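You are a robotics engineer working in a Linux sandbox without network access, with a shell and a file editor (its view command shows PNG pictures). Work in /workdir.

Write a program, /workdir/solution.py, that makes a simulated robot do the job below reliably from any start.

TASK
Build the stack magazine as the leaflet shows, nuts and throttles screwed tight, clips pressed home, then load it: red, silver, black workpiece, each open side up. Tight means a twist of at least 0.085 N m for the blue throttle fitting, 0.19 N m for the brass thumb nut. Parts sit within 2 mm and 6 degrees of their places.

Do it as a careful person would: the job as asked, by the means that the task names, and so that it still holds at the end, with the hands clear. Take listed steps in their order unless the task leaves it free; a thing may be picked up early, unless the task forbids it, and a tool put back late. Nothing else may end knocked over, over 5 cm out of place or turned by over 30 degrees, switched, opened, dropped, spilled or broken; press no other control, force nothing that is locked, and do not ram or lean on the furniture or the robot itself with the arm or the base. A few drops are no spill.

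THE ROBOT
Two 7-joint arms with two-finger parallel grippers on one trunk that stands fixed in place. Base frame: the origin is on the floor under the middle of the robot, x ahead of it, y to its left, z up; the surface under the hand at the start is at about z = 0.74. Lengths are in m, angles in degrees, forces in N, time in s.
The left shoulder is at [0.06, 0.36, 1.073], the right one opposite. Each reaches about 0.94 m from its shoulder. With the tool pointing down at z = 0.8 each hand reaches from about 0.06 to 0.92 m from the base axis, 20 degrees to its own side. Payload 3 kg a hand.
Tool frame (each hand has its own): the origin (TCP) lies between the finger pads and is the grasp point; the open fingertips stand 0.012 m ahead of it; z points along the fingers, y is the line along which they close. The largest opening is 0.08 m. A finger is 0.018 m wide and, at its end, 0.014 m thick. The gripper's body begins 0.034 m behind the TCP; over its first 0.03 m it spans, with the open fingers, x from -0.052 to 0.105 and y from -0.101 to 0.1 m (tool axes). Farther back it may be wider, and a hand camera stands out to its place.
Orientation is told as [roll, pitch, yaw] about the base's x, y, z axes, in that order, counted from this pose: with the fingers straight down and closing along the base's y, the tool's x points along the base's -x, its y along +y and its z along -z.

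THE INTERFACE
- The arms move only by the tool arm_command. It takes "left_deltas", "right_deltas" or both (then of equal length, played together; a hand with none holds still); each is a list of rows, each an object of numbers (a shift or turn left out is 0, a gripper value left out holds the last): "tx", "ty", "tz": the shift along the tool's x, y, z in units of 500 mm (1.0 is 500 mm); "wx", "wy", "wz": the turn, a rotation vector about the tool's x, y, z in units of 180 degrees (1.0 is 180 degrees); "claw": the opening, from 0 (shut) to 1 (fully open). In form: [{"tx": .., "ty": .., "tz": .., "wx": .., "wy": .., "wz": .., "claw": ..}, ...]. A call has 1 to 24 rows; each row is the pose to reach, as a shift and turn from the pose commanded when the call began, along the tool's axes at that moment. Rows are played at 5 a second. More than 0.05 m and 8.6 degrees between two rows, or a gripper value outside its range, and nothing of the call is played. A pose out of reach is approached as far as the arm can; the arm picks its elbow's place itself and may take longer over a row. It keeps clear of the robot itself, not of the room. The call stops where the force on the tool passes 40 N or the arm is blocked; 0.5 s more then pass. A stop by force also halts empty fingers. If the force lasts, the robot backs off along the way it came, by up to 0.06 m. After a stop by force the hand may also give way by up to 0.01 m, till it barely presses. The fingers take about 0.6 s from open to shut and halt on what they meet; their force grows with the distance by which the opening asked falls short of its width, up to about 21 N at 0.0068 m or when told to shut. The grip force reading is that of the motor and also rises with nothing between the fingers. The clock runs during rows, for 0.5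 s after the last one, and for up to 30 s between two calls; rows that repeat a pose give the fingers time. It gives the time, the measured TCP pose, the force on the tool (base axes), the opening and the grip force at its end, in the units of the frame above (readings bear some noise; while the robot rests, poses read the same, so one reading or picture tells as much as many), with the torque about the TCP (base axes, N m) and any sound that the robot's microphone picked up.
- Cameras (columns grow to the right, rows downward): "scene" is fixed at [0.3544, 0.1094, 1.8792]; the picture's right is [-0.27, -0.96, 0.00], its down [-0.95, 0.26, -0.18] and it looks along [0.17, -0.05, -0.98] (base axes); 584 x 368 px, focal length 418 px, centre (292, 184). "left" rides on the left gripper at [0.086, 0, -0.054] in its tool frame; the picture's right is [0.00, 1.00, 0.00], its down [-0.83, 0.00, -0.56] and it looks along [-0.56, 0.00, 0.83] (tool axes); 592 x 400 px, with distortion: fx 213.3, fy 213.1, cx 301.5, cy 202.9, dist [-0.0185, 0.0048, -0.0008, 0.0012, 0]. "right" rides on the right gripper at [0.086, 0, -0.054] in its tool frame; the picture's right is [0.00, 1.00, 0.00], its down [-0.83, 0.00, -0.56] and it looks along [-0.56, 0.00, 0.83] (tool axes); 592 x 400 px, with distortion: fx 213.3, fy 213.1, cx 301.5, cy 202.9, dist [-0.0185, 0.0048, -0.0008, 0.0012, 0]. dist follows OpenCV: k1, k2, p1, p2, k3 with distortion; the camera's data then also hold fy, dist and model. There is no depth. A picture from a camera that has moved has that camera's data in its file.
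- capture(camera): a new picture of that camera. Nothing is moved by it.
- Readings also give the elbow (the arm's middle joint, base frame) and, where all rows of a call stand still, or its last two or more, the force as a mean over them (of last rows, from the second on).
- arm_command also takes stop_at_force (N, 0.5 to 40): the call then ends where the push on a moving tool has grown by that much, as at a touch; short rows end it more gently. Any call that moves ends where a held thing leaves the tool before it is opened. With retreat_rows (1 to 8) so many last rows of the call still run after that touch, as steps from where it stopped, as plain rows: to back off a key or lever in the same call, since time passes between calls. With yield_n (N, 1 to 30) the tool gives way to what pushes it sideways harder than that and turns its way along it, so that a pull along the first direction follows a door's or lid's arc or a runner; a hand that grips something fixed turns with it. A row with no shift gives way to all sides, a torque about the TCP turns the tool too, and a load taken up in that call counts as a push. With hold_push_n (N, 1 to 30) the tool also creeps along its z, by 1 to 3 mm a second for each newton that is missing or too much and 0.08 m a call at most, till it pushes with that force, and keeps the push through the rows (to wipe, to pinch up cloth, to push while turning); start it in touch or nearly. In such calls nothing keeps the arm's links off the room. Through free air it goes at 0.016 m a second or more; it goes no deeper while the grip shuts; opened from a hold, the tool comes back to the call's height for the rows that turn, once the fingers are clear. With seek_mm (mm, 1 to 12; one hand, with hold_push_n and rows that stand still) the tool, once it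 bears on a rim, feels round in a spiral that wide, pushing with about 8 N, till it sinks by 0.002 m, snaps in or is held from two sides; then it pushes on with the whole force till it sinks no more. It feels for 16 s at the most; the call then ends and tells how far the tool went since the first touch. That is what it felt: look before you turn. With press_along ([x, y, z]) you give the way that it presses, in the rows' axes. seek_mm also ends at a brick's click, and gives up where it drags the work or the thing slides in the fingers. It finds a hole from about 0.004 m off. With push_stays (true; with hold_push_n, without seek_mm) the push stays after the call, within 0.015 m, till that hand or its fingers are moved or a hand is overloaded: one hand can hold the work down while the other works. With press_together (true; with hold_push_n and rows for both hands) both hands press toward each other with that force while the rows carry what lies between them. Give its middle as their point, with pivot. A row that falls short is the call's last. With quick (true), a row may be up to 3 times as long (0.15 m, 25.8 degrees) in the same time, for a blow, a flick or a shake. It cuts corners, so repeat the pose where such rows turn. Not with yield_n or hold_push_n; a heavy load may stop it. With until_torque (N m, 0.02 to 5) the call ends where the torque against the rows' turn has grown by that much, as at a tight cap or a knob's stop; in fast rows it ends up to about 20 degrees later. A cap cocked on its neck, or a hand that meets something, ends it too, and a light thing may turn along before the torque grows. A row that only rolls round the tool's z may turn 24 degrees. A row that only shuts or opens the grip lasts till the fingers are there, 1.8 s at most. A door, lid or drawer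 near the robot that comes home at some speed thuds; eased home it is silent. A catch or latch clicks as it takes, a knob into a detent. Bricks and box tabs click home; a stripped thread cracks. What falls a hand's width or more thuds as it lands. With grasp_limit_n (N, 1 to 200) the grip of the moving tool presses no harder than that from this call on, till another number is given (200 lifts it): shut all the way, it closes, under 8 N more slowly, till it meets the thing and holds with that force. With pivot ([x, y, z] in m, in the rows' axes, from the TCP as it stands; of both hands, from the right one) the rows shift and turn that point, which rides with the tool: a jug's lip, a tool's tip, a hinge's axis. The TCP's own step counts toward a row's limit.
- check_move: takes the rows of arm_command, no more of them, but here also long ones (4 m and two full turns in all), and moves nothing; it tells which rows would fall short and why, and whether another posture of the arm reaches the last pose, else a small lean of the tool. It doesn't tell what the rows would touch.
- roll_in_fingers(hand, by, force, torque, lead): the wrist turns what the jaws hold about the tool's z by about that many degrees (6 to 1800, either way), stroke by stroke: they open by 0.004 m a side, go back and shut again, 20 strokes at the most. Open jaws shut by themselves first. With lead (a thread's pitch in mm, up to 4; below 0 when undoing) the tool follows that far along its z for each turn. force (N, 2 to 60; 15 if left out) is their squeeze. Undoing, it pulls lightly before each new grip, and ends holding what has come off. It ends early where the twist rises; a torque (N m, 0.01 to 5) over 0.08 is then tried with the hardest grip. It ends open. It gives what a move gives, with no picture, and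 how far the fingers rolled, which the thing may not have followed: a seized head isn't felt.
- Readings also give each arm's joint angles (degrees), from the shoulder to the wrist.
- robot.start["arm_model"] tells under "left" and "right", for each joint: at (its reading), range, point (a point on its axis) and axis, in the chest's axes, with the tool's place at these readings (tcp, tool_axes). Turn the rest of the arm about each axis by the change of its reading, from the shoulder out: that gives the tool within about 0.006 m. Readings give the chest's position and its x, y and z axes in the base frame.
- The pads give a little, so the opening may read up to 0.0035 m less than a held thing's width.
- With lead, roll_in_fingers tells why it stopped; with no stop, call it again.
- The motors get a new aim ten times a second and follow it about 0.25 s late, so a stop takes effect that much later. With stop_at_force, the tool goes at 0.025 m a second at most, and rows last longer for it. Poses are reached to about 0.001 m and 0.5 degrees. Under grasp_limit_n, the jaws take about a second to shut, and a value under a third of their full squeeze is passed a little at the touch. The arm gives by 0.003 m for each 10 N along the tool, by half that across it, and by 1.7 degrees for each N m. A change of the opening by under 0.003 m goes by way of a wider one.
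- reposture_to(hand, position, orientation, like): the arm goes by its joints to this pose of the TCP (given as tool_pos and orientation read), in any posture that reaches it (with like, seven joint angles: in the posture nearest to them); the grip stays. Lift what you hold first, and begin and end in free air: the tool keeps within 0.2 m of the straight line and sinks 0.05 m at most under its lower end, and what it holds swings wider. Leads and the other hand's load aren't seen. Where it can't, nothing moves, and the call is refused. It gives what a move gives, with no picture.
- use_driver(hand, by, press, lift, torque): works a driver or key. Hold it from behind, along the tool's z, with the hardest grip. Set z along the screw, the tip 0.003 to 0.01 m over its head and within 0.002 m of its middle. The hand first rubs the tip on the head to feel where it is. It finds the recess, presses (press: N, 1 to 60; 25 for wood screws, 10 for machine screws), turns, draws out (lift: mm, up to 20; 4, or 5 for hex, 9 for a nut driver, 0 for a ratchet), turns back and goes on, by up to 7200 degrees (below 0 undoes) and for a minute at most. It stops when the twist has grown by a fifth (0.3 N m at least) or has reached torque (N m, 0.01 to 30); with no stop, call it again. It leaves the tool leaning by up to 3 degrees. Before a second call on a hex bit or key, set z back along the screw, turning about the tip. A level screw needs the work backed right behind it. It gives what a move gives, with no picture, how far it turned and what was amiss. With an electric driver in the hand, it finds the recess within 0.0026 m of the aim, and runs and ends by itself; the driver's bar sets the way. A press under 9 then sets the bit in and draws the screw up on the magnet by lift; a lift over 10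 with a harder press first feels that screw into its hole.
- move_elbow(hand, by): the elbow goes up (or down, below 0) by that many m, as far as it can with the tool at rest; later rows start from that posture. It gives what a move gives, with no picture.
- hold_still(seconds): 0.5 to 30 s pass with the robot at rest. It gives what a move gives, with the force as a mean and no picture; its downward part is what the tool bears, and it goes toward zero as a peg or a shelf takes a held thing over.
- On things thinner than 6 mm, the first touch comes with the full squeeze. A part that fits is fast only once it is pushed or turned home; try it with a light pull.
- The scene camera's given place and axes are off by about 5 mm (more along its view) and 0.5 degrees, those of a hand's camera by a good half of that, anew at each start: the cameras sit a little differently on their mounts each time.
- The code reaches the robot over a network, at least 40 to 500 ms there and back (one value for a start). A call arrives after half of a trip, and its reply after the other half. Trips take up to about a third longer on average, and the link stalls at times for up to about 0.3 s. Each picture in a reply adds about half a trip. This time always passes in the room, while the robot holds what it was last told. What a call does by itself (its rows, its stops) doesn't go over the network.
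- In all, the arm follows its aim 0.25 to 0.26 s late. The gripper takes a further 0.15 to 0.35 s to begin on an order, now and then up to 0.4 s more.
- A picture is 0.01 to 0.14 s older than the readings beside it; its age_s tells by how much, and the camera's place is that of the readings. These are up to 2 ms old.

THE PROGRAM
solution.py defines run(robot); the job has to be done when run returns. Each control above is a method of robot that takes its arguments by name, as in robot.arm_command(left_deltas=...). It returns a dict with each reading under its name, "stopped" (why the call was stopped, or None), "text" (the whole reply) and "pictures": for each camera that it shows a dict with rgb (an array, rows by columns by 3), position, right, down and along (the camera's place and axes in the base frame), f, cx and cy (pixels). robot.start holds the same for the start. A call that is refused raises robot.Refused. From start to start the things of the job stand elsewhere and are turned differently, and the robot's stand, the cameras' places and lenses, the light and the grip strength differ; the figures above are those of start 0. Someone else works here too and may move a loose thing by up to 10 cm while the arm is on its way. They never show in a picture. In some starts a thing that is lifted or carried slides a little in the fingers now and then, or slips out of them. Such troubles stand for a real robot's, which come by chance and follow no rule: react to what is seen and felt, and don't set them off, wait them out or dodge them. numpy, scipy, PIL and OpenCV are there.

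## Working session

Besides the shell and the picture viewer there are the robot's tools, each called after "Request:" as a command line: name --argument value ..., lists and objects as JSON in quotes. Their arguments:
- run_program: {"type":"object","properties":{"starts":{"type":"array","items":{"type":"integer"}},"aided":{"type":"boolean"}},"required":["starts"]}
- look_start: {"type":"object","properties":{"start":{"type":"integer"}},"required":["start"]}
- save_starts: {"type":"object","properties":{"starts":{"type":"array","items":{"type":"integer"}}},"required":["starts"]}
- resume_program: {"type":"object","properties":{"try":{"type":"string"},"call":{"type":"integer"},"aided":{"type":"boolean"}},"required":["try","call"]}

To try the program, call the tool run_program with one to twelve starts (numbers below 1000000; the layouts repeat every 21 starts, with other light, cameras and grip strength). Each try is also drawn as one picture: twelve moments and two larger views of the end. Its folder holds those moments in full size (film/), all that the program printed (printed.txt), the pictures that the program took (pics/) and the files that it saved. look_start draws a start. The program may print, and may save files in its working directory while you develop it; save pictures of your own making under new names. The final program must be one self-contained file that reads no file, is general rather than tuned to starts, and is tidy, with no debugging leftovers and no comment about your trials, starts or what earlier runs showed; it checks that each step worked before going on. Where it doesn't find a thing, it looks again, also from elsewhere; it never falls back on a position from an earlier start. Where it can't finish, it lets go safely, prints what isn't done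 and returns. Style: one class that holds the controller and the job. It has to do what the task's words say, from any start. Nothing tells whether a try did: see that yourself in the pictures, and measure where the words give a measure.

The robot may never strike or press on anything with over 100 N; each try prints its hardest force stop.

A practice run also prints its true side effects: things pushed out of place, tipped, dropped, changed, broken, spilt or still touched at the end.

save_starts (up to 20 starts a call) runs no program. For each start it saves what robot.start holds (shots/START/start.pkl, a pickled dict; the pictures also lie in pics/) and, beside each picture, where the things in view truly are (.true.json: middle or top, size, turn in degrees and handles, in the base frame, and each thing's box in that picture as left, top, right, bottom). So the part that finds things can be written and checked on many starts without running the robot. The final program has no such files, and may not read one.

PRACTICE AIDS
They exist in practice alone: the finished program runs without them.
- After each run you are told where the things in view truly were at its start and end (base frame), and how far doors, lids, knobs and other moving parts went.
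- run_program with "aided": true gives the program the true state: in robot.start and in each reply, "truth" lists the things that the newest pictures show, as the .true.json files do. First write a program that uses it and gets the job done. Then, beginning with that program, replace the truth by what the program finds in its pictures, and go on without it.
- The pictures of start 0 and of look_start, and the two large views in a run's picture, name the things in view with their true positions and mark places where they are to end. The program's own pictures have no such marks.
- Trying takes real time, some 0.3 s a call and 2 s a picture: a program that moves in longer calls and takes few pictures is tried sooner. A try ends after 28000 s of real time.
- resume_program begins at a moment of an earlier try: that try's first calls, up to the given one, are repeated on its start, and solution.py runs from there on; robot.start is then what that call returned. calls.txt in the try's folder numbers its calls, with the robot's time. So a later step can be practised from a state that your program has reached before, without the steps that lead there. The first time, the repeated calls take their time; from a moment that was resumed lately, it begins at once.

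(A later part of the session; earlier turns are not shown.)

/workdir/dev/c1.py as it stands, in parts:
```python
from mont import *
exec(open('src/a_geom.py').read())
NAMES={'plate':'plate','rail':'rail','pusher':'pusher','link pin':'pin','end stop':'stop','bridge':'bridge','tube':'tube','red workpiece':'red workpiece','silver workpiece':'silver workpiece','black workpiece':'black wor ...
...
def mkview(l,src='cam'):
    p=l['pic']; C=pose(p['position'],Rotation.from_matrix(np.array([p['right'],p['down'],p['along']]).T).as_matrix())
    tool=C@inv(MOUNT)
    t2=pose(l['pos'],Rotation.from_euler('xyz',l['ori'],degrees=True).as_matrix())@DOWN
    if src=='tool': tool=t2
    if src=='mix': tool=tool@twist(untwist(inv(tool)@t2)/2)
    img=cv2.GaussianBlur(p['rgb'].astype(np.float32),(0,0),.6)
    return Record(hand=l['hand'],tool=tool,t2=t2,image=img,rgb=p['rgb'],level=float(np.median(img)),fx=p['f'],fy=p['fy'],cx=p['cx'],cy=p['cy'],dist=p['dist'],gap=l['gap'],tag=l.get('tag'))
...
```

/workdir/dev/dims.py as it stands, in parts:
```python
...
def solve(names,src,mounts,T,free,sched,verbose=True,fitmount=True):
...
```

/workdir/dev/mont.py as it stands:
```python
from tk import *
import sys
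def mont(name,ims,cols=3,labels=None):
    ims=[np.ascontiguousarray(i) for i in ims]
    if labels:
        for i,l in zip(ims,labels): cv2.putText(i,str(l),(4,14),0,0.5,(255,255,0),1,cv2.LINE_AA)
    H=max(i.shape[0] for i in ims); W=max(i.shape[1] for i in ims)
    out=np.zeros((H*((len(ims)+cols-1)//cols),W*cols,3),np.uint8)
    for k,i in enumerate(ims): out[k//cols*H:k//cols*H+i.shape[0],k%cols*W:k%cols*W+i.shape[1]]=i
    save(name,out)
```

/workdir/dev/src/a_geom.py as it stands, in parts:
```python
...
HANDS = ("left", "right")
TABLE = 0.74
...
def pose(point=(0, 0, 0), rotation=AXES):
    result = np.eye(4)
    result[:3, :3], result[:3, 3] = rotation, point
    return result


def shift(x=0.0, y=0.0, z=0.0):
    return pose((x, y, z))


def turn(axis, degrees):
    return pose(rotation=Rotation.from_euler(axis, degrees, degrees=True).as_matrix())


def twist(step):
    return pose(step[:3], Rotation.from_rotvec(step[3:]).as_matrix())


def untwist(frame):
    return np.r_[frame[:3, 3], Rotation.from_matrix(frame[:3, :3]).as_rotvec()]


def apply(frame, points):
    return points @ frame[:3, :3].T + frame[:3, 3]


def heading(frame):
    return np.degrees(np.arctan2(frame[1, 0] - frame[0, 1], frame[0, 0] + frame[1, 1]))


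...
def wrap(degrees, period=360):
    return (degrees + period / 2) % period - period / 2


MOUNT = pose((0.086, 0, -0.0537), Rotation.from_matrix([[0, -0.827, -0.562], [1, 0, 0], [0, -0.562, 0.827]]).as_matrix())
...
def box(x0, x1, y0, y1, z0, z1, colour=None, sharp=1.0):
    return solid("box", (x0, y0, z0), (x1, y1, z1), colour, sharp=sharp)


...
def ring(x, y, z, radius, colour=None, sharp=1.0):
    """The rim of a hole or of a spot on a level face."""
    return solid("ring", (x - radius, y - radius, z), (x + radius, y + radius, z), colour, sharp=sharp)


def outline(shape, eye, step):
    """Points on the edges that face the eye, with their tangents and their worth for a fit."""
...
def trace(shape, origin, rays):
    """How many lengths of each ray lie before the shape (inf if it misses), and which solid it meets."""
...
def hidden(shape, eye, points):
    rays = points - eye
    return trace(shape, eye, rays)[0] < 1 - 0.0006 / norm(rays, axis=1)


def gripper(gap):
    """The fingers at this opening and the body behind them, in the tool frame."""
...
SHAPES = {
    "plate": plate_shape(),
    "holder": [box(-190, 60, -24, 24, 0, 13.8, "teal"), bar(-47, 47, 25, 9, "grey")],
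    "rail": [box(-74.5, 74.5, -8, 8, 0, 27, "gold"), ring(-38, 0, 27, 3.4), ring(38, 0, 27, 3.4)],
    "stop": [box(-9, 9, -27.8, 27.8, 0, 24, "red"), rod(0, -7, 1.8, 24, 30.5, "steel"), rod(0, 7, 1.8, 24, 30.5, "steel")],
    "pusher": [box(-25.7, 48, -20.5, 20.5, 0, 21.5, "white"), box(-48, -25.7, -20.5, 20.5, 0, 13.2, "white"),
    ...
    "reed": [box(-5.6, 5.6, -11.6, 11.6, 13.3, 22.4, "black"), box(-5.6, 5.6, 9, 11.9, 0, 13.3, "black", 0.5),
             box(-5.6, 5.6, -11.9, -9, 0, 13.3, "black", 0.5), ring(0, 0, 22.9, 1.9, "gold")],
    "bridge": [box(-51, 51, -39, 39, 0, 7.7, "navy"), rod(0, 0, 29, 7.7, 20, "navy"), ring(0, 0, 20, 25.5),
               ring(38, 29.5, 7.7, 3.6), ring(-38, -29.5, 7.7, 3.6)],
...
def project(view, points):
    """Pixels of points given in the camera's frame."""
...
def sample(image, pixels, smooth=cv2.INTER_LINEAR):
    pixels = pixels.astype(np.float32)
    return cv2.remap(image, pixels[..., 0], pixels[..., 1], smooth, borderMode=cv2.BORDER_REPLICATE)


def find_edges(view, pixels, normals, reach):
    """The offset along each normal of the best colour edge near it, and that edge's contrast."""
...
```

```bash
cd /workdir/dev && python - <<'EOF'
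s=open('src/a_geom.py').read()
s=s.replace('"steel"','"grey"').replace('"white"','"grey"')
s=s.replace('''               ring(1, 0, 24.3, 2.8, "grey", 0)],''','''               *(box(x, x + 2.7, -half, half, 24, 24.5, "grey", 0) for x, half in ((-3.7, 1.5), (-1, 2.8), (1.7, 4.1)))],''')
s=s.replace('ring(0, 0, 20, 25.5),','ring(0, 0, 20, 25.5, "any"),')
s=s.replace('ring(0, 0, 22.9, 1.9, "gold")','ring(0, 0, 22.9, 1.9, "brass")')
open('src/a_geom.py','w').write(s)
EOF
cat > src/b_see.py <<'EOF'


# Log ratios red/green and blue/green and log brightness, all against the table: centre and spread.
PALETTE = [
    ("table", (0.0, 0.0, -0.2), (0.03, 0.03, 0.4)), ("grey", (0.12, 0.11, 0.0), (0.04, 0.04, 0.5)),
    ("black", (0.07, 0.15, -1.8), (0.1, 0.1, 0.4)), ("clear", (-0.01, 0.16, -0.15), (0.035, 0.04, 0.2)),
    ("teal", (-0.18, 0.19, -0.55), (0.05, 0.04, 0.35)), ("gold", (0.25, -0.43, -0.2), (0.07, 0.1, 0.5)),
    ("brass", (0.36, -0.9, -0.4), (0.09, 0.2, 0.6)), ("orange", (0.72, -0.55, -0.3), (0.12, 0.15, 0.5)),
    ("red", (0.9, 0.04, -0.5), (0.2, 0.08, 0.5)), ("red", (1.8, 0.12, -1.0), (0.45, 0.12, 0.7)),
    ("green", (-0.32, -0.17, -0.55), (0.08, 0.06, 0.4)), ("navy", (-0.16, 0.7, -1.1), (0.12, 0.17, 0.45)),
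    ("blue", (-0.8, 0.7, -0.55), (0.25, 0.14, 0.4)),
]
COLOURS = list(dict.fromkeys(name for name, _, _ in PALETTE)) + ["any"]
UNSEEN = COLOURS.index("any")


def camera(view):
    return view.tool @ view.mount


def sight_lines(view, pixels):
    """Rays through the pixels, in the camera's frame."""
    lens = np.array([[view.fx, 0, view.cx], [0, view.fy, view.cy], [0, 0, 1]])
    flat = cv2.undistortPoints(pixels.reshape(-1, 1, 2).astype(float), lens, np.array(view.dist, float))[:, 0]
    return np.c_[flat, np.ones(len(flat))]


def grid(xs, ys):
    return np.stack(np.meshgrid(xs, ys), -1)


def at_height(points, height):
    return np.concatenate([points, np.full(points.shape[:-1] + (1,), height)], -1)


def tones(view):
    light = np.log(view.image + 4)
    return np.dstack([light[..., 0] - light[..., 1], light[..., 2] - light[..., 1], light.mean(2)])


def table_tone(views):
    """How the green table looks to the camera that took these views."""
    spots, seen = at_height(grid(np.arange(0.4, 0.85, 0.006), np.arange(-0.45, 0.35, 0.006)), TABLE), []
    for view in views:
        pixels = project(view, apply(inv(camera(view)), spots))
        seen.append(sample(tones(view), pixels)[np.all((pixels > 0) & (pixels < [590, 260]), -1)])
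    seen = np.concatenate(seen)
    greyness = seen[:, 0] + seen[:, 1]
    tone = np.median(seen[greyness < np.median(greyness)], 0)
    for _ in range(3):
        tone = seen[norm(seen[:, :2] - tone[:2], axis=1) < 0.04].mean(0)
    return tone


def label_colours(view, table):
    """Gives the view a picture of indices into COLOURS; the robot's own fingers count as unseen."""
    tone = (tones(view) - table).astype(np.float32)
    coarse = tone[::4, ::4]
    bare = (norm(coarse[..., :2], axis=-1) < 0.05).astype(np.float32)
    light = cv2.GaussianBlur(coarse[..., 2] * bare, (0, 0), 10) / (cv2.GaussianBlur(bare, (0, 0), 10) + 0.003)
    tone[..., 2] -= cv2.resize(light, tone.shape[1::-1])
    misfit = [np.log1p((((tone - np.float32(centre)) / np.float32(spread)) ** 2).sum(2) / 8) * 5.5 + np.log(spread).sum()
              for _, centre, spread in PALETTE]
    view.labels = np.uint8([COLOURS.index(name) for name, _, _ in PALETTE])[np.argmin(misfit, 0)]
    rows, columns = view.labels.shape
    rays = sight_lines(view, grid(np.arange(1.5, columns, 4), np.arange(1.5, rows, 4))) @ view.mount[:3, :3].T
    own = np.isfinite(trace(gripper(view.gap), view.mount[:3, 3], rays)[0]).reshape(coarse.shape[:2])
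    view.labels[cv2.resize(np.uint8(own), (columns, rows), interpolation=cv2.INTER_NEAREST) > 0] = UNSEEN
    view.labels[[0, -1]] = view.labels[:, [0, 1, -1]] = UNSEEN


def labels_at(view, points):
    local = apply(inv(camera(view)), points)
    return np.where(local[..., 2] > 0.02, sample(view.labels, project(view, local), cv2.INTER_NEAREST), UNSEEN)


def colour_map(views, points):
    """For each point the share of the views that show each colour there; near and steep views count most."""
    votes = np.zeros(points.shape[:2] + (len(COLOURS),), np.float32)
    rows, columns = np.indices(points.shape[:2])
    for view in views:
        offset = camera(view)[:3, 3] - points
        votes[rows, columns, labels_at(view, points)] += offset[..., 2] ** 2 / np.sum(offset ** 2, -1) ** 2.5
    votes[..., UNSEEN] = 0.3
    return votes / votes.sum(2, keepdims=True)


def bounds(shape, frame=np.eye(4)):
    corners = apply(frame, np.array([c for s in shape for c in product(*zip(s.low, s.high))]))
    return corners.min(0), corners.max(0)


def top_view(shape, frame, spots):
    """The colours (-1 beside the shape) and heights that one sees from straight above at these spots."""
    back = inv(frame)
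    origins = apply(back, at_height(spots.reshape(-1, 2), 2.0))
    depth, which = trace(shape, origins, np.tile(-back[:3, 2], (len(origins), 1)))
    colours = np.array([COLOURS.index(s.colour or "any") for s in shape] + [-1])
    return colours[which].reshape(spots.shape[:2]), 2.0 - depth.reshape(spots.shape[:2])


def match_shape(shape, rest, views, area, period, count, cell=0.002):
    """The best few places of a shape that stands as in `rest`, as (score, pose), searched over turns and the area."""
    radius = norm(np.abs(bounds(shape, rest)).max(0)[:2])
    ticks = np.arange(-int(radius / cell) - 6, int(radius / cell) + 7) * cell
    colours, heights = top_view(shape, rest, grid(ticks, ticks))
    spots = grid(np.arange(area[0], area[1], cell), np.arange(area[2], area[3], cell))
    shares = colour_map(views, at_height(spots, TABLE + np.median(heights[colours >= 0])))
    distance = cv2.distanceTransform(np.uint8(colours < 0), cv2.DIST_L2, 3) * cell
    around = (distance > 0.003) & (distance < 0.009)
    present = [c for c in np.unique(colours) if 0 <= c < UNSEEN]
    weights = np.sqrt([np.sum(colours == c) for c in present])
    kernels = {c: w / weights.sum() * ((colours == c) / np.sum(colours == c) - 0.6 * around / around.sum())
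               for c, w in zip(present, weights)}
    kernels[COLOURS.index("table")] = 0.25 * (around / around.sum() - (colours >= 0) / np.sum(colours >= 0))
    best, yaws = np.full(spots.shape[:2], -1.0), np.zeros(spots.shape[:2])
    for yaw in np.linspace(0, period, max(1, int(np.radians(period) * radius / 0.008)), endpoint=False):
        spin = cv2.getRotationMatrix2D((len(ticks) // 2,) * 2, -yaw, 1)
        score = sum(cv2.filter2D(shares[..., c], -1, cv2.warpAffine(np.float32(kernel), spin, kernel.shape),
                                 borderType=cv2.BORDER_CONSTANT) for c, kernel in kernels.items())
        yaws[score > best] = yaw
        best = np.maximum(best, score)
    found = []
    for _ in range(count):
        peak = np.unravel_index(best.argmax(), best.shape)
        found.append((best[peak], shift(*spots[peak], TABLE) @ turn("z", yaws[peak]) @ rest))
        best[top_view(shape, found[-1][1], spots)[0] >= 0] = -1
        best[norm(spots - spots[peak], axis=2) < 0.016] = -1
    return found
EOF
cat > c3.py <<'EOF'
from c1 import *
exec(open('src/b_see.py').read())
import time,sys
PER=dict(plate=360,holder=360,rail=180,stop=180,pusher=360,cylinder=360,throttle=0,pin=0,sensor=180,bridge=180,nut=0,tube=0)
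def load(k,cal=False):
    D=pickle.load(open(f'../runs/006_start{k}/log.pkl','rb')); mounts,parts=pickle.load(open(f'cal{k}.pkl','rb'))
    V=[mkview(l,'mix') for l in D['log']]
    for v in V: v.mount=mounts[v.hand] if cal else MOUNT
    TI={h:table_tone([v for v in V[:12] if v.hand==h]) for h in HANDS}
    for v in V: label_colours(v,TI[v.hand])
    return V,parts
PAL=np.uint8([[90,160,120],[200,200,200],[0,0,0],[150,200,255],[0,110,130],[200,180,60],[255,255,0],[255,130,0],[255,0,0],[0,255,0],[0,0,130],[0,90,255],[255,0,255]])
if __name__=='__main__':
  ims=[]
  for k in map(int,sys.argv[1:]):
    t0=time.time(); V,parts=load(k,True); t1=time.time(); out=[]
    ims.append(PAL[colour_map(V[:12],at_height(grid(np.arange(.22,1.1,.002),np.arange(-.7,.7,.002)),.76)).argmax(2)].transpose(1,0,2)[::-1,::-1])
    for kd in SHAPES:
        if kd=='reed': continue
        n=2 if kd in('rail','nut','throttle') else 1
        F=match_shape(SHAPES[kd],np.eye(4),V[:12],(.24,1.02,-.6,.62),PER.get(kd,0),n+1,.004 if kd in('plate','holder') else .002)
        tr=[p.T for p in parts if p.kind==kd]; s=kd[:6]
        for sc,T in F:
            e=min([(norm((T-t)[:2,3])*1e3,wrap(heading(T)-heading(t),PER.get(kd,0) or 1e-6)) for t in tr],default=(-1,0))
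            s+=f' {sc:.2f}'+(f'({e[0]:.0f},{e[1]:.0f})' if e[0]<40 and tr else '')
        out.append(s)
    print(k,round(t1-t0,1),round(time.time()-t1,1),' | '.join(out),flush=True)
  mont('a',ims,3)
EOF
export OMP_NUM_THREADS=1 OPENBLAS_NUM_THREADS=1; python c3.py 1 2 3 4 7 8
```

```text
1 2.5 14.8 plate 0.85(2,-0) 0.64 | holder 0.77 0.47 | rail 0.89(1,-1) 0.77(3,2) 0.72(13,2) | stop 0.85(1,1) 0.70 | pusher 0.93(1,3) 0.91 | cylind 1.04(2,2) 0.73 | thrott 0.68(1,-0) 0.66(2,-0) 0.32 | pin 1.05(2,0) 0.18 | sensor 0.64(2,1) 0.35 | bridge 1.07(0,-4) 0.38 | nut 1.00 0.95(1,0) 0.51 | tube 0.83(2,-0) 0.36(26,-0) | red wo 1.01(2,-0) 0.77 | silver 1.19(1,-0) 0.83 | black  0.95(1,0) 0.51
2 2.3 13.9 plate 0.81(1,-1) 0.64 | holder 0.83 0.48 | rail 0.78(2,-2) 0.77(3,-2) 0.58(15,4) | stop 0.85(1,-1) 0.72 | pusher 0.90(1,3) 0.72 | cylind 1.08(1,0) 0.73 | thrott 0.61(2,0) 0.47(1,0) 0.31 | pin 0.99(2,0) 0.20 | sensor 0.66(1,9) 0.34 | bridge 1.07(2,3) 0.40 | nut 1.05 0.91(3,-0) 0.55 | tube 0.78(1,0) 0.46(25,0) | red wo 1.02(1,0) 0.70 | silver 1.20(1,0) 0.73 | black  0.95(3,0) 0.48
3 2.3 14.1 plate 0.83(1,-0) 0.59 | holder 0.74 0.44 | rail 0.92(1,3) 0.83(0,2) 0.51 | stop 0.83(2,8) 0.74 | pusher 0.91(1,0) 0.73 | cylind 1.02(2,1) 0.85 | thrott 0.70(1,-0) 0.69(0,0) 0.34 | pin 0.99(1,-0) 0.19 | sensor 0.63 0.34 | bridge 1.06(2,-3) 0.38 | nut 0.99 0.98 0.54 | tube 0.83(1,0) 0.44(24,0) | red wo 0.89(2,0) 0.75(21,0) | silver 1.20(1,-0) 0.76 | black  1.02(3,0) 0.53
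4 2.3 13.9 plate 0.82(2,-1) 0.59 | holder 0.75 0.52 | rail 0.83(1,1) 0.82(3,-1) 0.68(18,-1) | stop 0.85(1,-0) 0.73 | pusher 0.92(3,-4) 0.75 | cylind 1.04(1,0) 0.86 | thrott 0.69(1,0) 0.67(1,0) 0.32 | pin 1.01(0,0) 0.19 | sensor 0.70 0.34 | bridge 1.05(2,-2) 0.39 | nut 0.96 0.93 0.52 | tube 0.87(1,-0) 0.45(25,-0) | red wo 0.89(1,-0) 0.68 | silver 1.20(0,0) 0.80 | black  0.92(3,0) 0.47
7 2.3 13.9 plate 0.83(1,-1) 0.72 | holder 0.89 0.53 | rail 0.94(1,-2) 0.81(2,-1) 0.64(17,-1) | stop 0.93(1,5) 0.76 | pusher 0.91(2,4) 0.75 | cylind 1.12(2,-0) 0.91 | thrott 0.73(0,-0) 0.66(2,0) 0.31 | pin 0.96(0,0) 0.31 | sensor 0.79(0,1) 0.34 | bridge 1.11(2,1) 0.40 | nut 1.10 0.96 0.54 | tube 0.96(1,0) 0.54(26,0) | red wo 0.94(0,0) 0.75 | silver 1.15(1,-0) 0.77 | black  0.98(2,0) 0.47
8 2.3 13.4 plate 0.86(2,-0) 0.60 | holder 0.71 0.43 | rail 0.81(2,0) 0.77(2,3) 0.65(15,-3) | stop 0.85(1,-8) 0.66 | pusher 0.88 0.84(4,11) | cylind 1.10(2,-1) 0.74 | thrott 0.68(0,0) 0.58(3,-0) 0.33 | pin 0.99(2,-0) 0.20 | sensor 0.61(0,14) 0.33 | bridge 0.98(4,3) 0.35 | nut 0.98(1,0) 0.96 0.54 | tube 0.83(2,-0) 0.62(27,-0) | red wo 0.96(1,0) 0.76 | silver 1.21(2,-0) 0.72 | black  0.94(3,-0) 0.46
```

View /workdir/v/a.png

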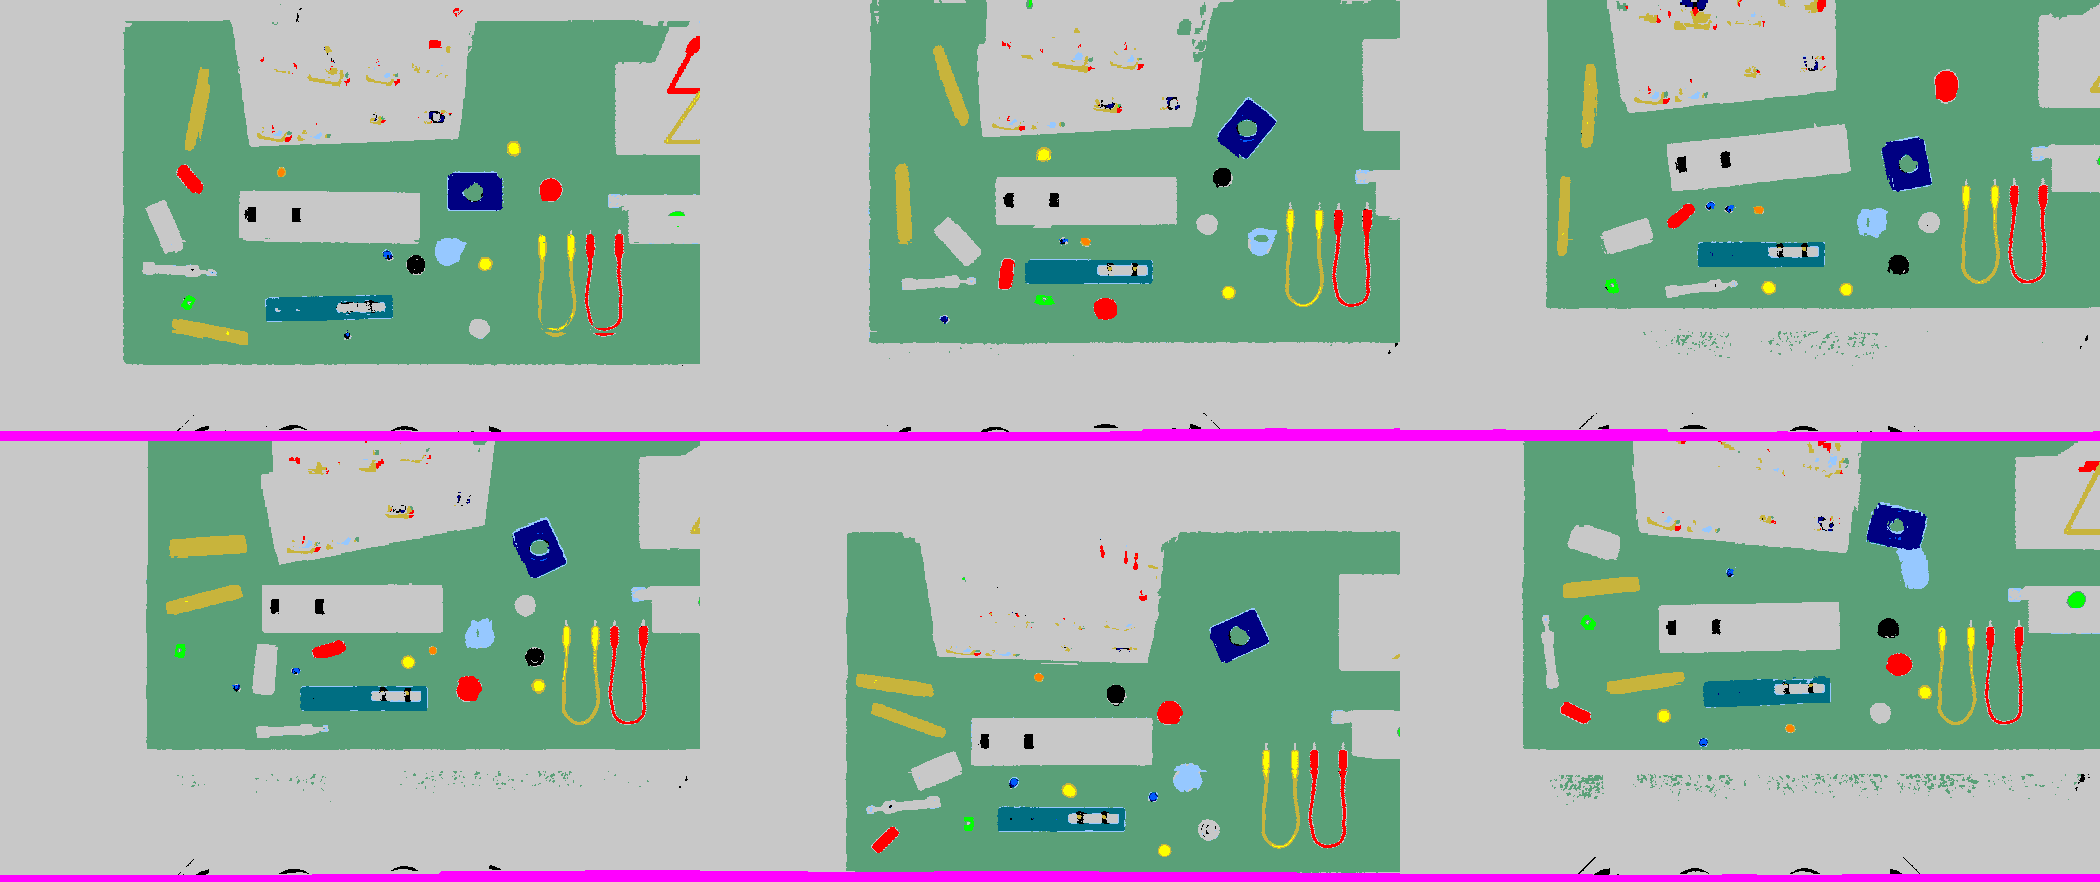

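```bash
cd /workdir/dev
python -c "
import pickle,numpy as np
np.set_printoptions(suppress=True,linewidth=200)
D=pickle.load(open('../runs/006_start4/log.pkl','rb'))
for h in ('left','right'):
  m=D['start']['arm_model'][h]
  print(h, m)
for l in D['log']:
    S=np.array([.06,.36 if l['hand']=='left' else -.36]); d=np.array(l['pos'][:2])-S
    print(l['hand'][0],np.round(l['pos'],2),round(l['ori'][2]),l['q'],'az-yaw',round(np.degrees(np.arctan2(d[1],d[0]))-l['ori'][2]))
"; grep -n "check_move" -A3 ../runs/00*/calls.txt | head; grep -h "fall short" ../runs/*/printed.txt | head -5
```

```text
left {'at': [10.07, -13.64, 8.67, 141.15, 2.58, 52.36, 16.93], 'range': [[-164.0, 164.0], [-99.0, 99.0], [-164.0, 164.0], [6.0, 174.0], [-164.0, 164.0], [-33.0, 179.0], [-209.0, 119.0]], 'point': [[0.06, 0.36, 0.0], [0.06, 0.36, 0.0], [-0.0134, 0.373, 0.3071], [0.0625, 0.3469, 0.3263], [0.4005, 0.2402, 0.1571], [0.4005, 0.2402, 0.1571], [0.4847, 0.2145, 0.0501]], 'axis': [[0.0, 0.0, -1.0], [0.1748, 0.9846, 0.0], [0.2322, -0.0412, -0.9718], [0.3172, 0.9477, 0.0356], [-0.7576, 0.2306, 0.6106], [0.2912, 0.9567, 0.0], [0.0, 0.0, 1.0]], 'slides': [False, False, False, False, False, False, False], 'tcp': [0.4847, 0.2145, -0.0499], 'tool_axes': [[-1.0, 0.0, 0.0], [0.0, 1.0, 0.0], [0.0, 0.0, -1.0]]}
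right {'at': [13.33, 3.7, 5.35, 123.82, -0.43, 52.51, 18.93], 'range': [[-164.0, 164.0], [-99.0, 99.0], [-164.0, 164.0], [6.0, 174.0], [-164.0, 164.0], [-33.0, 179.0], [-209.0, 119.0]], 'point': [[0.06, -0.36, 0.0], [0.06, -0.36, 0.0], [0.0798, -0.3553, 0.3153], [0.1578, -0.3289, 0.31], [0.4937, -0.2143, 0.1417], [0.4937, -0.2143, 0.1417], [0.5769, -0.1858, 0.0347]], 'axis': [[0.0, 0.0, 1.0], [-0.2306, 0.973, 0.0], [0.0628, 0.0149, 0.9979], [-0.3201, 0.9474, 0.006], [0.7504, 0.2575, -0.6088], [-0.3245, 0.9459, 0.0], [-0.0001, 0.0, -1.0]], 'slides': [False, False, False, False, False, False, False], 'tcp': [0.5769, -0.1858, -0.0653], 'tool_axes': [[-1.0, 0.0, 0.0001], [-0.0001, 1.0, 0.0], [-0.0001, 0.0, -1.0]]}
l [0.38 0.16 1.03] 0 [16.8, -28.2, 14.9, 152.6, 8.5, 55.0, 25.1] az-yaw -32
r [ 0.38 -0.16  1.03] 0 [20.2, -28.0, 11.6, 152.9, 6.6, 54.7, 26.7] az-yaw 32
l [0.38 0.4  1.03] 0 [0.3, -39.5, -7.7, 160.9, -5.7, 58.6, -2.7] az-yaw 7
r [ 0.38 -0.4   1.03] 0 [3.0, -39.1, -10.4, 160.7, -7.6, 58.2, -1.1] az-yaw -7
l [0.58 0.4  1.03] 0 [3.7, -1.9, -8.0, 127.1, -0.3, 54.8, -4.1] az-yaw 4
r [ 0.58 -0.4   1.03] 0 [7.0, -1.8, -11.4, 127.3, -0.4, 54.5, -4.1] az-yaw -4
l [0.76 0.4  1.03] 0 [2.2, 29.5, -6.9, 83.3, 3.6, 67.5, -5.2] az-yaw 3
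r [ 0.76 -0.4   1.03] 0 [4.3, 30.2, -9.9, 82.4, 5.3, 67.9, -6.3] az-yaw -3
l [0.76 0.16 1.03] 0 [17.2, 35.2, -1.8, 73.9, 1.1, 71.0, 15.4] az-yaw -16
r [ 0.76 -0.16  1.03] 0 [21.0, 34.9, -6.9, 74.6, 4.1, 70.8, 14.0] az-yaw 16
l [0.58 0.16 1.03] 0 [21.0, 3.9, 0.2, 119.9, 0.0, 56.1, 21.2] az-yaw -21
r [ 0.58 -0.16  1.03] 0 [26.2, 4.1, -5.4, 120.1, 0.4, 55.8, 20.6] az-yaw 21
l [0.76 0.1  0.87] 0 [23.5, 50.0, -4.2, 72.1, 3.8, 57.9, 18.7] az-yaw -21
l [0.76 0.14 0.87] -75 [10.3, 45.7, 9.0, 80.7, -7.9, 54.1, -53.6] az-yaw 58
l [0.76 0.1  0.87] 75 [31.7, 49.6, -16.3, 75.2, 14.8, 57.2, 87.9] az-yaw -95
r [ 0.77 -0.1   0.87] 0 [25.0, 50.1, -7.4, 72.4, 6.7, 57.9, 16.7] az-yaw 20
r [ 0.76 -0.16  0.87] 75 [11.6, 45.1, 6.0, 81.6, -5.2, 53.6, -56.2] az-yaw -59
r [ 0.76 -0.12  0.87] -75 [34.0, 49.6, -20.6, 76.4, 18.8, 57.5, 85.0] az-yaw 94
../runs/005_start0/calls.txt:69:69 87.8 s check_move
{'stopped': None, 'text': 'right hand would fall short: row 1 (row 1: the arm is stretched; short by 0.126 m and 0.0 degrees; no clear posture reaches the last pose from here)', 'right hand would fall short': 'row 1 (row 1: the arm is stretched; short by 0.126 m and 0.0 degrees; no clear posture reaches the last pose from here)', 'pictures': {}}
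```

```bash
cd /workdir/dev && cat >> src/b_see.py <<'EOF'


# ---------------------------------------------------------------- fitting shapes to pictures

def covered(view, points, others):
    """Which of these points (base frame) the hand or other parts hide in the view."""
    eye = camera(view)[:3, 3]
    result = hidden(gripper(view.gap), view.mount[:3, 3], apply(inv(view.tool), points))
    for other in others:
        back = inv(other.frame)
        result |= hidden(other.shape, apply(back, eye), apply(back, points))
    return result


def edge_errors(view, part, reach, others):
    """How far the picture's edges lie from the part's, and how that changes with the part's and the camera's pose."""
    seen = inv(camera(view)) @ part.frame
    eye = inv(seen)[:3, 3]
    if norm(eye) > 0.5:
        return None
    points, tangents, worth = outline(part.shape, eye, max(0.0015, 0.016 * norm(eye)))
    local = apply(seen, points)
    pixels = project(view, local)
    keep = (local[:, 2] > 0.03) & np.all((pixels > 8) & (pixels < np.array(view.image.shape[1::-1]) - 8), 1)
    keep &= ~hidden(part.shape, eye, points) & ~covered(view, apply(part.frame, points), others)
    if np.sum(keep) < 5:
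        return None
    points, tangents, worth, local, pixels = points[keep], tangents[keep], worth[keep], local[keep], pixels[keep]
    normals = (project(view, local + 1e-4 * tangents @ seen[:3, :3].T) - pixels)[:, ::-1] * [1, -1]
    normals /= norm(normals, axis=1)[:, None] + 1e-12
    slope = np.stack([np.sum((project(view, local + 1e-5 * a) - pixels) * normals, 1) / 1e-5 for a in AXES], 1)
    offsets, contrast = find_edges(view, pixels, normals, reach)
    weights = worth * np.minimum(contrast / 0.08, 1) ** 2 / (1 + (offsets / (0.25 * reach)) ** 2)
    own = slope @ seen[:3, :3]
    return Record(offsets=offsets, weights=weights, worth=worth.sum(), by_part=np.c_[own, np.cross(points, own)],
                  by_mount=-np.c_[slope, np.cross(local, slope)])


def stiffness(slack):
    """The pull back to a first guess that is good to so many mm (x, y, z) and degrees (about x, y, z)."""
    return 2.0 / (np.maximum(slack, 1e-3) * np.repeat([MM, np.radians(1)], 3)) ** 2


def fit(part, views, slack, reaches, others=()):
    """Moves the part's frame onto the edges in the views and returns the share of its outline that was found."""
    guess, prior = part.frame, stiffness(slack)
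    found, wanted = 0.0, 0.0
    for reach in reaches:
        matrix, vector, found, wanted = np.diag(prior), -prior * untwist(inv(guess) @ part.frame), 0.0, 0.0
        for errors in filter(None, (edge_errors(view, part, reach, others) for view in views)):
            matrix += errors.by_part.T @ (errors.by_part * errors.weights[:, None])
            vector += errors.by_part.T @ (errors.offsets * errors.weights)
            found, wanted = found + errors.weights.sum(), wanted + errors.worth
        part.frame = part.frame @ twist(np.linalg.solve(matrix, vector))
    return found / (wanted + 1)


def calibrate(mounts, parts, views, reaches):
    """Fits both cameras' mounts, together with the places of parts that stand on the table."""
    prior = np.r_[np.tile(stiffness([5, 5, 5, 2, 2, 2]), 2), np.tile(stiffness([5, 5, 0, 0, 0, 8]), len(parts))]
    for reach in reaches:
        matrix, vector = np.diag(prior), np.zeros(len(prior))
        for (index, part), view in product(enumerate(parts), views):
            errors = edge_errors(view, part, reach, ())
            if errors:
                own = np.r_[np.arange(6) + 6 * HANDS.index(view.hand), np.arange(6) + 12 + 6 * index]
                change = np.c_[errors.by_mount, errors.by_part]
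                matrix[np.ix_(own, own)] += change.T @ (change * errors.weights[:, None])
                vector[own] += change.T @ (errors.offsets * errors.weights)
        steps = np.linalg.solve(matrix, vector).reshape(-1, 6)
        for hand, step in zip(HANDS, steps):
            mounts[hand][:] = mounts[hand] @ twist(step)
        for part, step in zip(parts, steps[2:]):
            part.frame = part.frame @ twist(step)


def agreement(part, views, others=()):
    """The share of the part that has its own colours in the views (small patches count more), None if out of sight."""
    colours = np.array([COLOURS.index(s.colour or "any") for s in part.shape] + [UNSEEN])
    expected, shown = [], []
    for view in views:
        corners = apply(inv(camera(view)) @ part.frame, np.array(list(product(*zip(*bounds(part.shape))))))
        pixels, size = project(view, corners), np.array(view.labels.shape[::-1])
        low, high = np.clip(pixels.min(0), 0, size - 1).astype(int), np.clip(pixels.max(0), 0, size - 1).astype(int)
        if corners[:, 2].max() < 0.03 or np.any(high <= low):
            continue
        step = int(np.sqrt(np.prod(high - low) / 4000)) + 1
        pixels = grid(np.arange(low[0], high[0], step), np.arange(low[1], high[1], step)).reshape(-1, 2)
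        eye = inv(part.frame) @ camera(view)
        rays = sight_lines(view, pixels) @ eye[:3, :3].T
        depth, which = trace(part.shape, eye[:3, 3], rays)
        labels = view.labels[pixels[:, 1], pixels[:, 0]]
        keep = (colours[which] != UNSEEN) & (labels != UNSEEN)
        keep[keep] = ~covered(view, apply(part.frame, eye[:3, 3] + depth[keep, None] * rays[keep]), others)
        expected += list(colours[which[keep]])
        shown += list(labels[keep])
    if len(expected) < 25:
        return None
    counts = np.bincount(expected)
    weights = 1 / np.sqrt(counts[expected])
    return np.average(np.equal(expected, shown), weights=weights)
EOF
cat > c4.py <<'EOF'
from c3 import *
ON_TABLE=[8,8,0,0,0,12]
for k in map(int,sys.argv[1:]):
    t0=time.time(); V,truth=load(k,False); out=[]; mounts={h:MOUNT.copy() for h in HANDS}
    for v in V: v.mount=mounts[v.hand]
    parts=[]
    for kd in ['plate','holder','bridge','rail','cylinder','pusher','tube','red workpiece','stop','silver workpiece','black workpiece','nut','throttle','sensor','pin']:
        n=2 if kd in('rail','nut','throttle') else 1
        F=match_shape(SHAPES[kd],np.eye(4),V[:12],(.24,1.02,-.6,.62),PER.get(kd,0),n+2,.004 if kd in('plate','holder') else .002)
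        tr=[p.T for p in truth if p.kind==kd]; s=kd[:6]; C=[]
        for sc,T in F:
            p=Record(shape=SHAPES[kd],frame=T,kind=kd)
            W=sorted(V[:12],key=lambda v:norm((inv(camera(v))@T)[:3,3]*[1.5,1.5,1]))[:4]
            sup=fit(p,W,ON_TABLE,[5,4,3,2.5]); ag=agreement(p,W) or 0
            e=min([(norm((p.frame-t)[:2,3])*1e3,wrap(heading(p.frame)-heading(t),PER.get(kd,0) or 1e-6)) for t in tr],default=(-1,0))
            s+=f' {sc:.2f}/{sup:.2f}/{ag:.2f}'+(f'({e[0]:.0f},{e[1]:.0f})' if e[0]<40 and tr else ''); C.append((sc+sup+ag,p))
        parts+=[p for _,p in sorted(C,key=lambda c:-c[0])[:n]]
        if kd=='plate':
            calibrate(mounts,parts,V,[10,10,8,6,4,3,2.5]); s+=str([np.round(untwist(inv(MOUNT)@mounts[h])*[1e3,1e3,1e3,57.3,57.3,57.3],1).tolist() for h in HANDS])
        out.append(s)
    print(k,round(time.time()-t0,1),'\n'.join(out),flush=True)
EOF
export OMP_NUM_THREADS=1 OPENBLAS_NUM_THREADS=1; python c4.py 1 8 > o1 & python c4.py 4 12 >o2; wait; cat o1 o2
```

```text
1 19.4 plate 0.82/0.42/0.96(1,-0) 0.64/0.09/0.79 0.62/0.08/0.84[[-0.1, -1.3, 4.6, 0.1, 0.1, -0.0], [1.3, -1.2, -2.6, -0.0, -0.1, -0.0]]
holder 0.77/0.64/0.84 0.47/0.34/0.51 0.46/0.30/0.46
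bridge 1.07/0.67/0.93(0,-0) 0.38/0.11/0.39 0.37/0.17/0.40
rail 0.88/0.77/0.98(0,0) 0.77/0.76/0.97(0,0) 0.72/0.13/0.62(13,1) 0.52/0.15/0.68(16,-8)
cylind 1.05/0.56/0.87(0,0) 0.73/0.10/0.75 0.72/0.16/0.93
pusher 0.94/0.61/0.89(0,0) 0.91/0.28/0.75 0.71/0.11/0.90
tube 0.83/0.21/0.87(1,0) 0.36/0.04/0.47(25,0) 0.34/0.04/0.49(27,0)
red wo 1.00/0.67/1.00(0,-0) 0.78/0.23/0.68 0.71/0.21/0.65
stop 0.85/0.77/0.85(0,-0) 0.71/0.17/0.43 0.67/0.17/0.42
silver 1.19/0.59/0.79(0,-0) 0.83/0.18/0.99 0.74/0.15/0.56
black  0.97/0.64/0.82(0,0) 0.51/0.21/0.36 0.41/0.18/0.31
nut 1.01/0.79/0.68 0.96/0.79/0.66(0,0) 0.53/0.26/0.45 0.49/0.22/0.41
thrott 0.67/0.74/0.42(0,0) 0.66/0.65/0.43(0,0) 0.31/0.23/0.30 0.30/0.22/0.32
sensor 0.65/0.58/0.63(0,2) 0.35/0.25/0.16 0.35/0.18/0.18
pin 1.05/0.72/0.68(0,0) 0.18/0.49/0.02 0.16/0.55/0.05
8 18.5 plate 0.89/0.30/0.91(3,-0) 0.60/0.08/0.84 0.59/0.01/0.85[[-0.6, -0.3, -4.5, 0.2, -0.1, -0.3], [-1.4, -0.5, -5.6, -0.1, 0.2, -0.0]]
holder 0.71/0.57/0.81 0.44/0.35/0.47 0.44/0.18/0.44
bridge 0.97/0.63/0.82(1,0) 0.34/0.10/0.25 0.32/0.18/0.44
rail 0.82/0.74/0.98(0,-0) 0.77/0.82/0.99(0,0) 0.65/0.13/0.60(14,-5) 0.63/0.13/0.81(14,2)
cylind 1.09/0.49/0.88(0,-0) 0.74/0.10/0.93 0.71/0.10/0.93
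pusher 0.88/0.26/0.74 0.84/0.54/0.86(2,2) 0.76/0.23/0.87
tube 0.83/0.26/0.94(1,-0) 0.62/0.04/0.49(29,0) 0.41/0.02/0.57(24,-0)
red wo 0.96/0.70/1.00(0,0) 0.76/0.20/0.63 0.72/0.18/0.60
stop 0.85/0.63/0.85(0,-0) 0.67/0.15/0.36 0.64/0.23/0.60
silver 1.21/0.57/0.76(0,-0) 0.73/0.12/0.54 0.71/0.19/0.95
black  0.93/0.64/0.79(0,-0) 0.45/0.16/0.32 0.42/0.14/0.29
nut 0.97/0.81/0.68(0,-0) 0.95/0.78/0.69 0.53/0.20/0.46 0.47/0.19/0.44
thrott 0.68/0.60/0.44(0,0) 0.58/0.60/0.30(0,0) 0.33/0.28/0.31 0.29/0.26/0.34
sensor 0.62/0.64/0.71(0,1) 0.34/0.23/0.15 0.33/0.21/0.16
pin 0.98/0.68/0.70(0,-0) 0.19/0.52/0.07 0.17/0.60/0.04
4 19.2 plate 0.79/0.34/0.91(3,-0) 0.62/0.19/0.69 0.59/0.00/0.85[[-1.5, -2.2, -5.5, -0.0, 0.4, 0.0], [2.7, -2.4, 6.6, 0.2, -0.1, -0.3]]
holder 0.75/0.63/0.85 0.52/0.17/0.47 0.45/0.20/0.42
bridge 1.05/0.62/0.89(1,0) 0.39/0.17/0.25 0.37/0.10/0.33
rail 0.84/0.84/0.99(0,0) 0.82/0.84/0.99(0,-0) 0.68/0.31/0.58(16,-0) 0.59/0.17/0.71(16,-7)
cylind 1.04/0.60/0.88(0,-0) 0.86/0.10/0.72 0.71/0.11/0.93
pusher 0.92/0.73/0.90(0,0) 0.75/0.21/0.88 0.69/0.18/0.91
tube 0.87/0.12/0.90(0,-0) 0.46/0.01/0.48(25,-0) 0.32/0.02/0.45(25,0)
red wo 0.88/0.61/1.00(0,0) 0.68/0.19/0.60 0.67/0.20/0.63
stop 0.86/0.72/0.85(0,-0) 0.74/0.14/0.31 0.66/0.17/0.36
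silver 1.20/0.52/0.72(1,-0) 0.80/0.15/0.92 0.76/0.17/0.96
black  0.92/0.61/0.74(0,-0) 0.47/0.21/0.31 0.44/0.18/0.29
nut 0.97/0.79/0.63 0.96/0.75/0.71 0.52/0.22/0.42 0.49/0.25/0.44
thrott 0.69/0.70/0.41(0,0) 0.67/0.63/0.44(0,0) 0.33/0.22/0.33 0.29/0.26/0.28
sensor 0.71/0.67/0.73 0.34/0.29/0.17 0.31/0.23/0.35
pin 1.03/0.68/0.73(0,-0) 0.19/0.55/0.01 0.19/0.59/0.01
12 18.6 plate 0.80/0.35/0.93(1,-0) 0.63/0.08/0.82 0.61/0.15/0.67[[0.2, -0.3, 4.3, 0.0, -0.3, 0.0], [0.6, -0.6, -2.1, -0.1, -0.2, -0.0]]
holder 0.73/0.52/0.83 0.52/0.19/0.46 0.45/0.20/0.40
bridge 1.07/0.55/0.90(0,0) 0.37/0.15/0.41 0.36/0.16/0.37
rail 0.94/0.89/0.99(0,-0) 0.79/0.86/0.98(0,-0) 0.60/0.40/0.68 0.54/0.17/0.65(20,-6)
cylind 1.06/0.50/0.88(0,-0) 0.72/0.11/0.92 0.72/0.12/0.94
pusher 0.95/0.71/0.91(0,-0) 0.73/0.19/0.89 0.71/0.15/0.85
tube 0.87/0.16/0.90(0,0) 0.41/0.03/0.52(21,0) 0.36/0.02/0.46(26,-0)
red wo 0.88/0.67/1.00(0,-0) 0.73/0.17/0.63 0.70/0.21/0.61
stop 0.83/0.73/0.85(0,-0) 0.65/0.15/0.39 0.65/0.24/0.61
silver 1.18/0.44/0.70(1,-0) 0.77/0.19/0.92 0.76/0.14/0.55
black  1.00/0.57/0.82(0,-0) 0.54/0.20/0.36 0.41/0.15/0.29
nut 0.97/0.70/0.72 0.96/0.72/0.68 0.50/0.23/0.49 0.45/0.20/0.46
thrott 0.64/0.64/0.44(0,-0) 0.57/0.63/0.38(0,-0) 0.30/0.24/0.27 0.28/0.21/0.33
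sensor 0.71/0.69/0.74(0,-1) 0.35/0.24/0.16 0.35/0.18/0.20
pin 0.96/0.66/0.72(0,-0) 0.20/0.53/0.04 0.18/0.51/0.04
```

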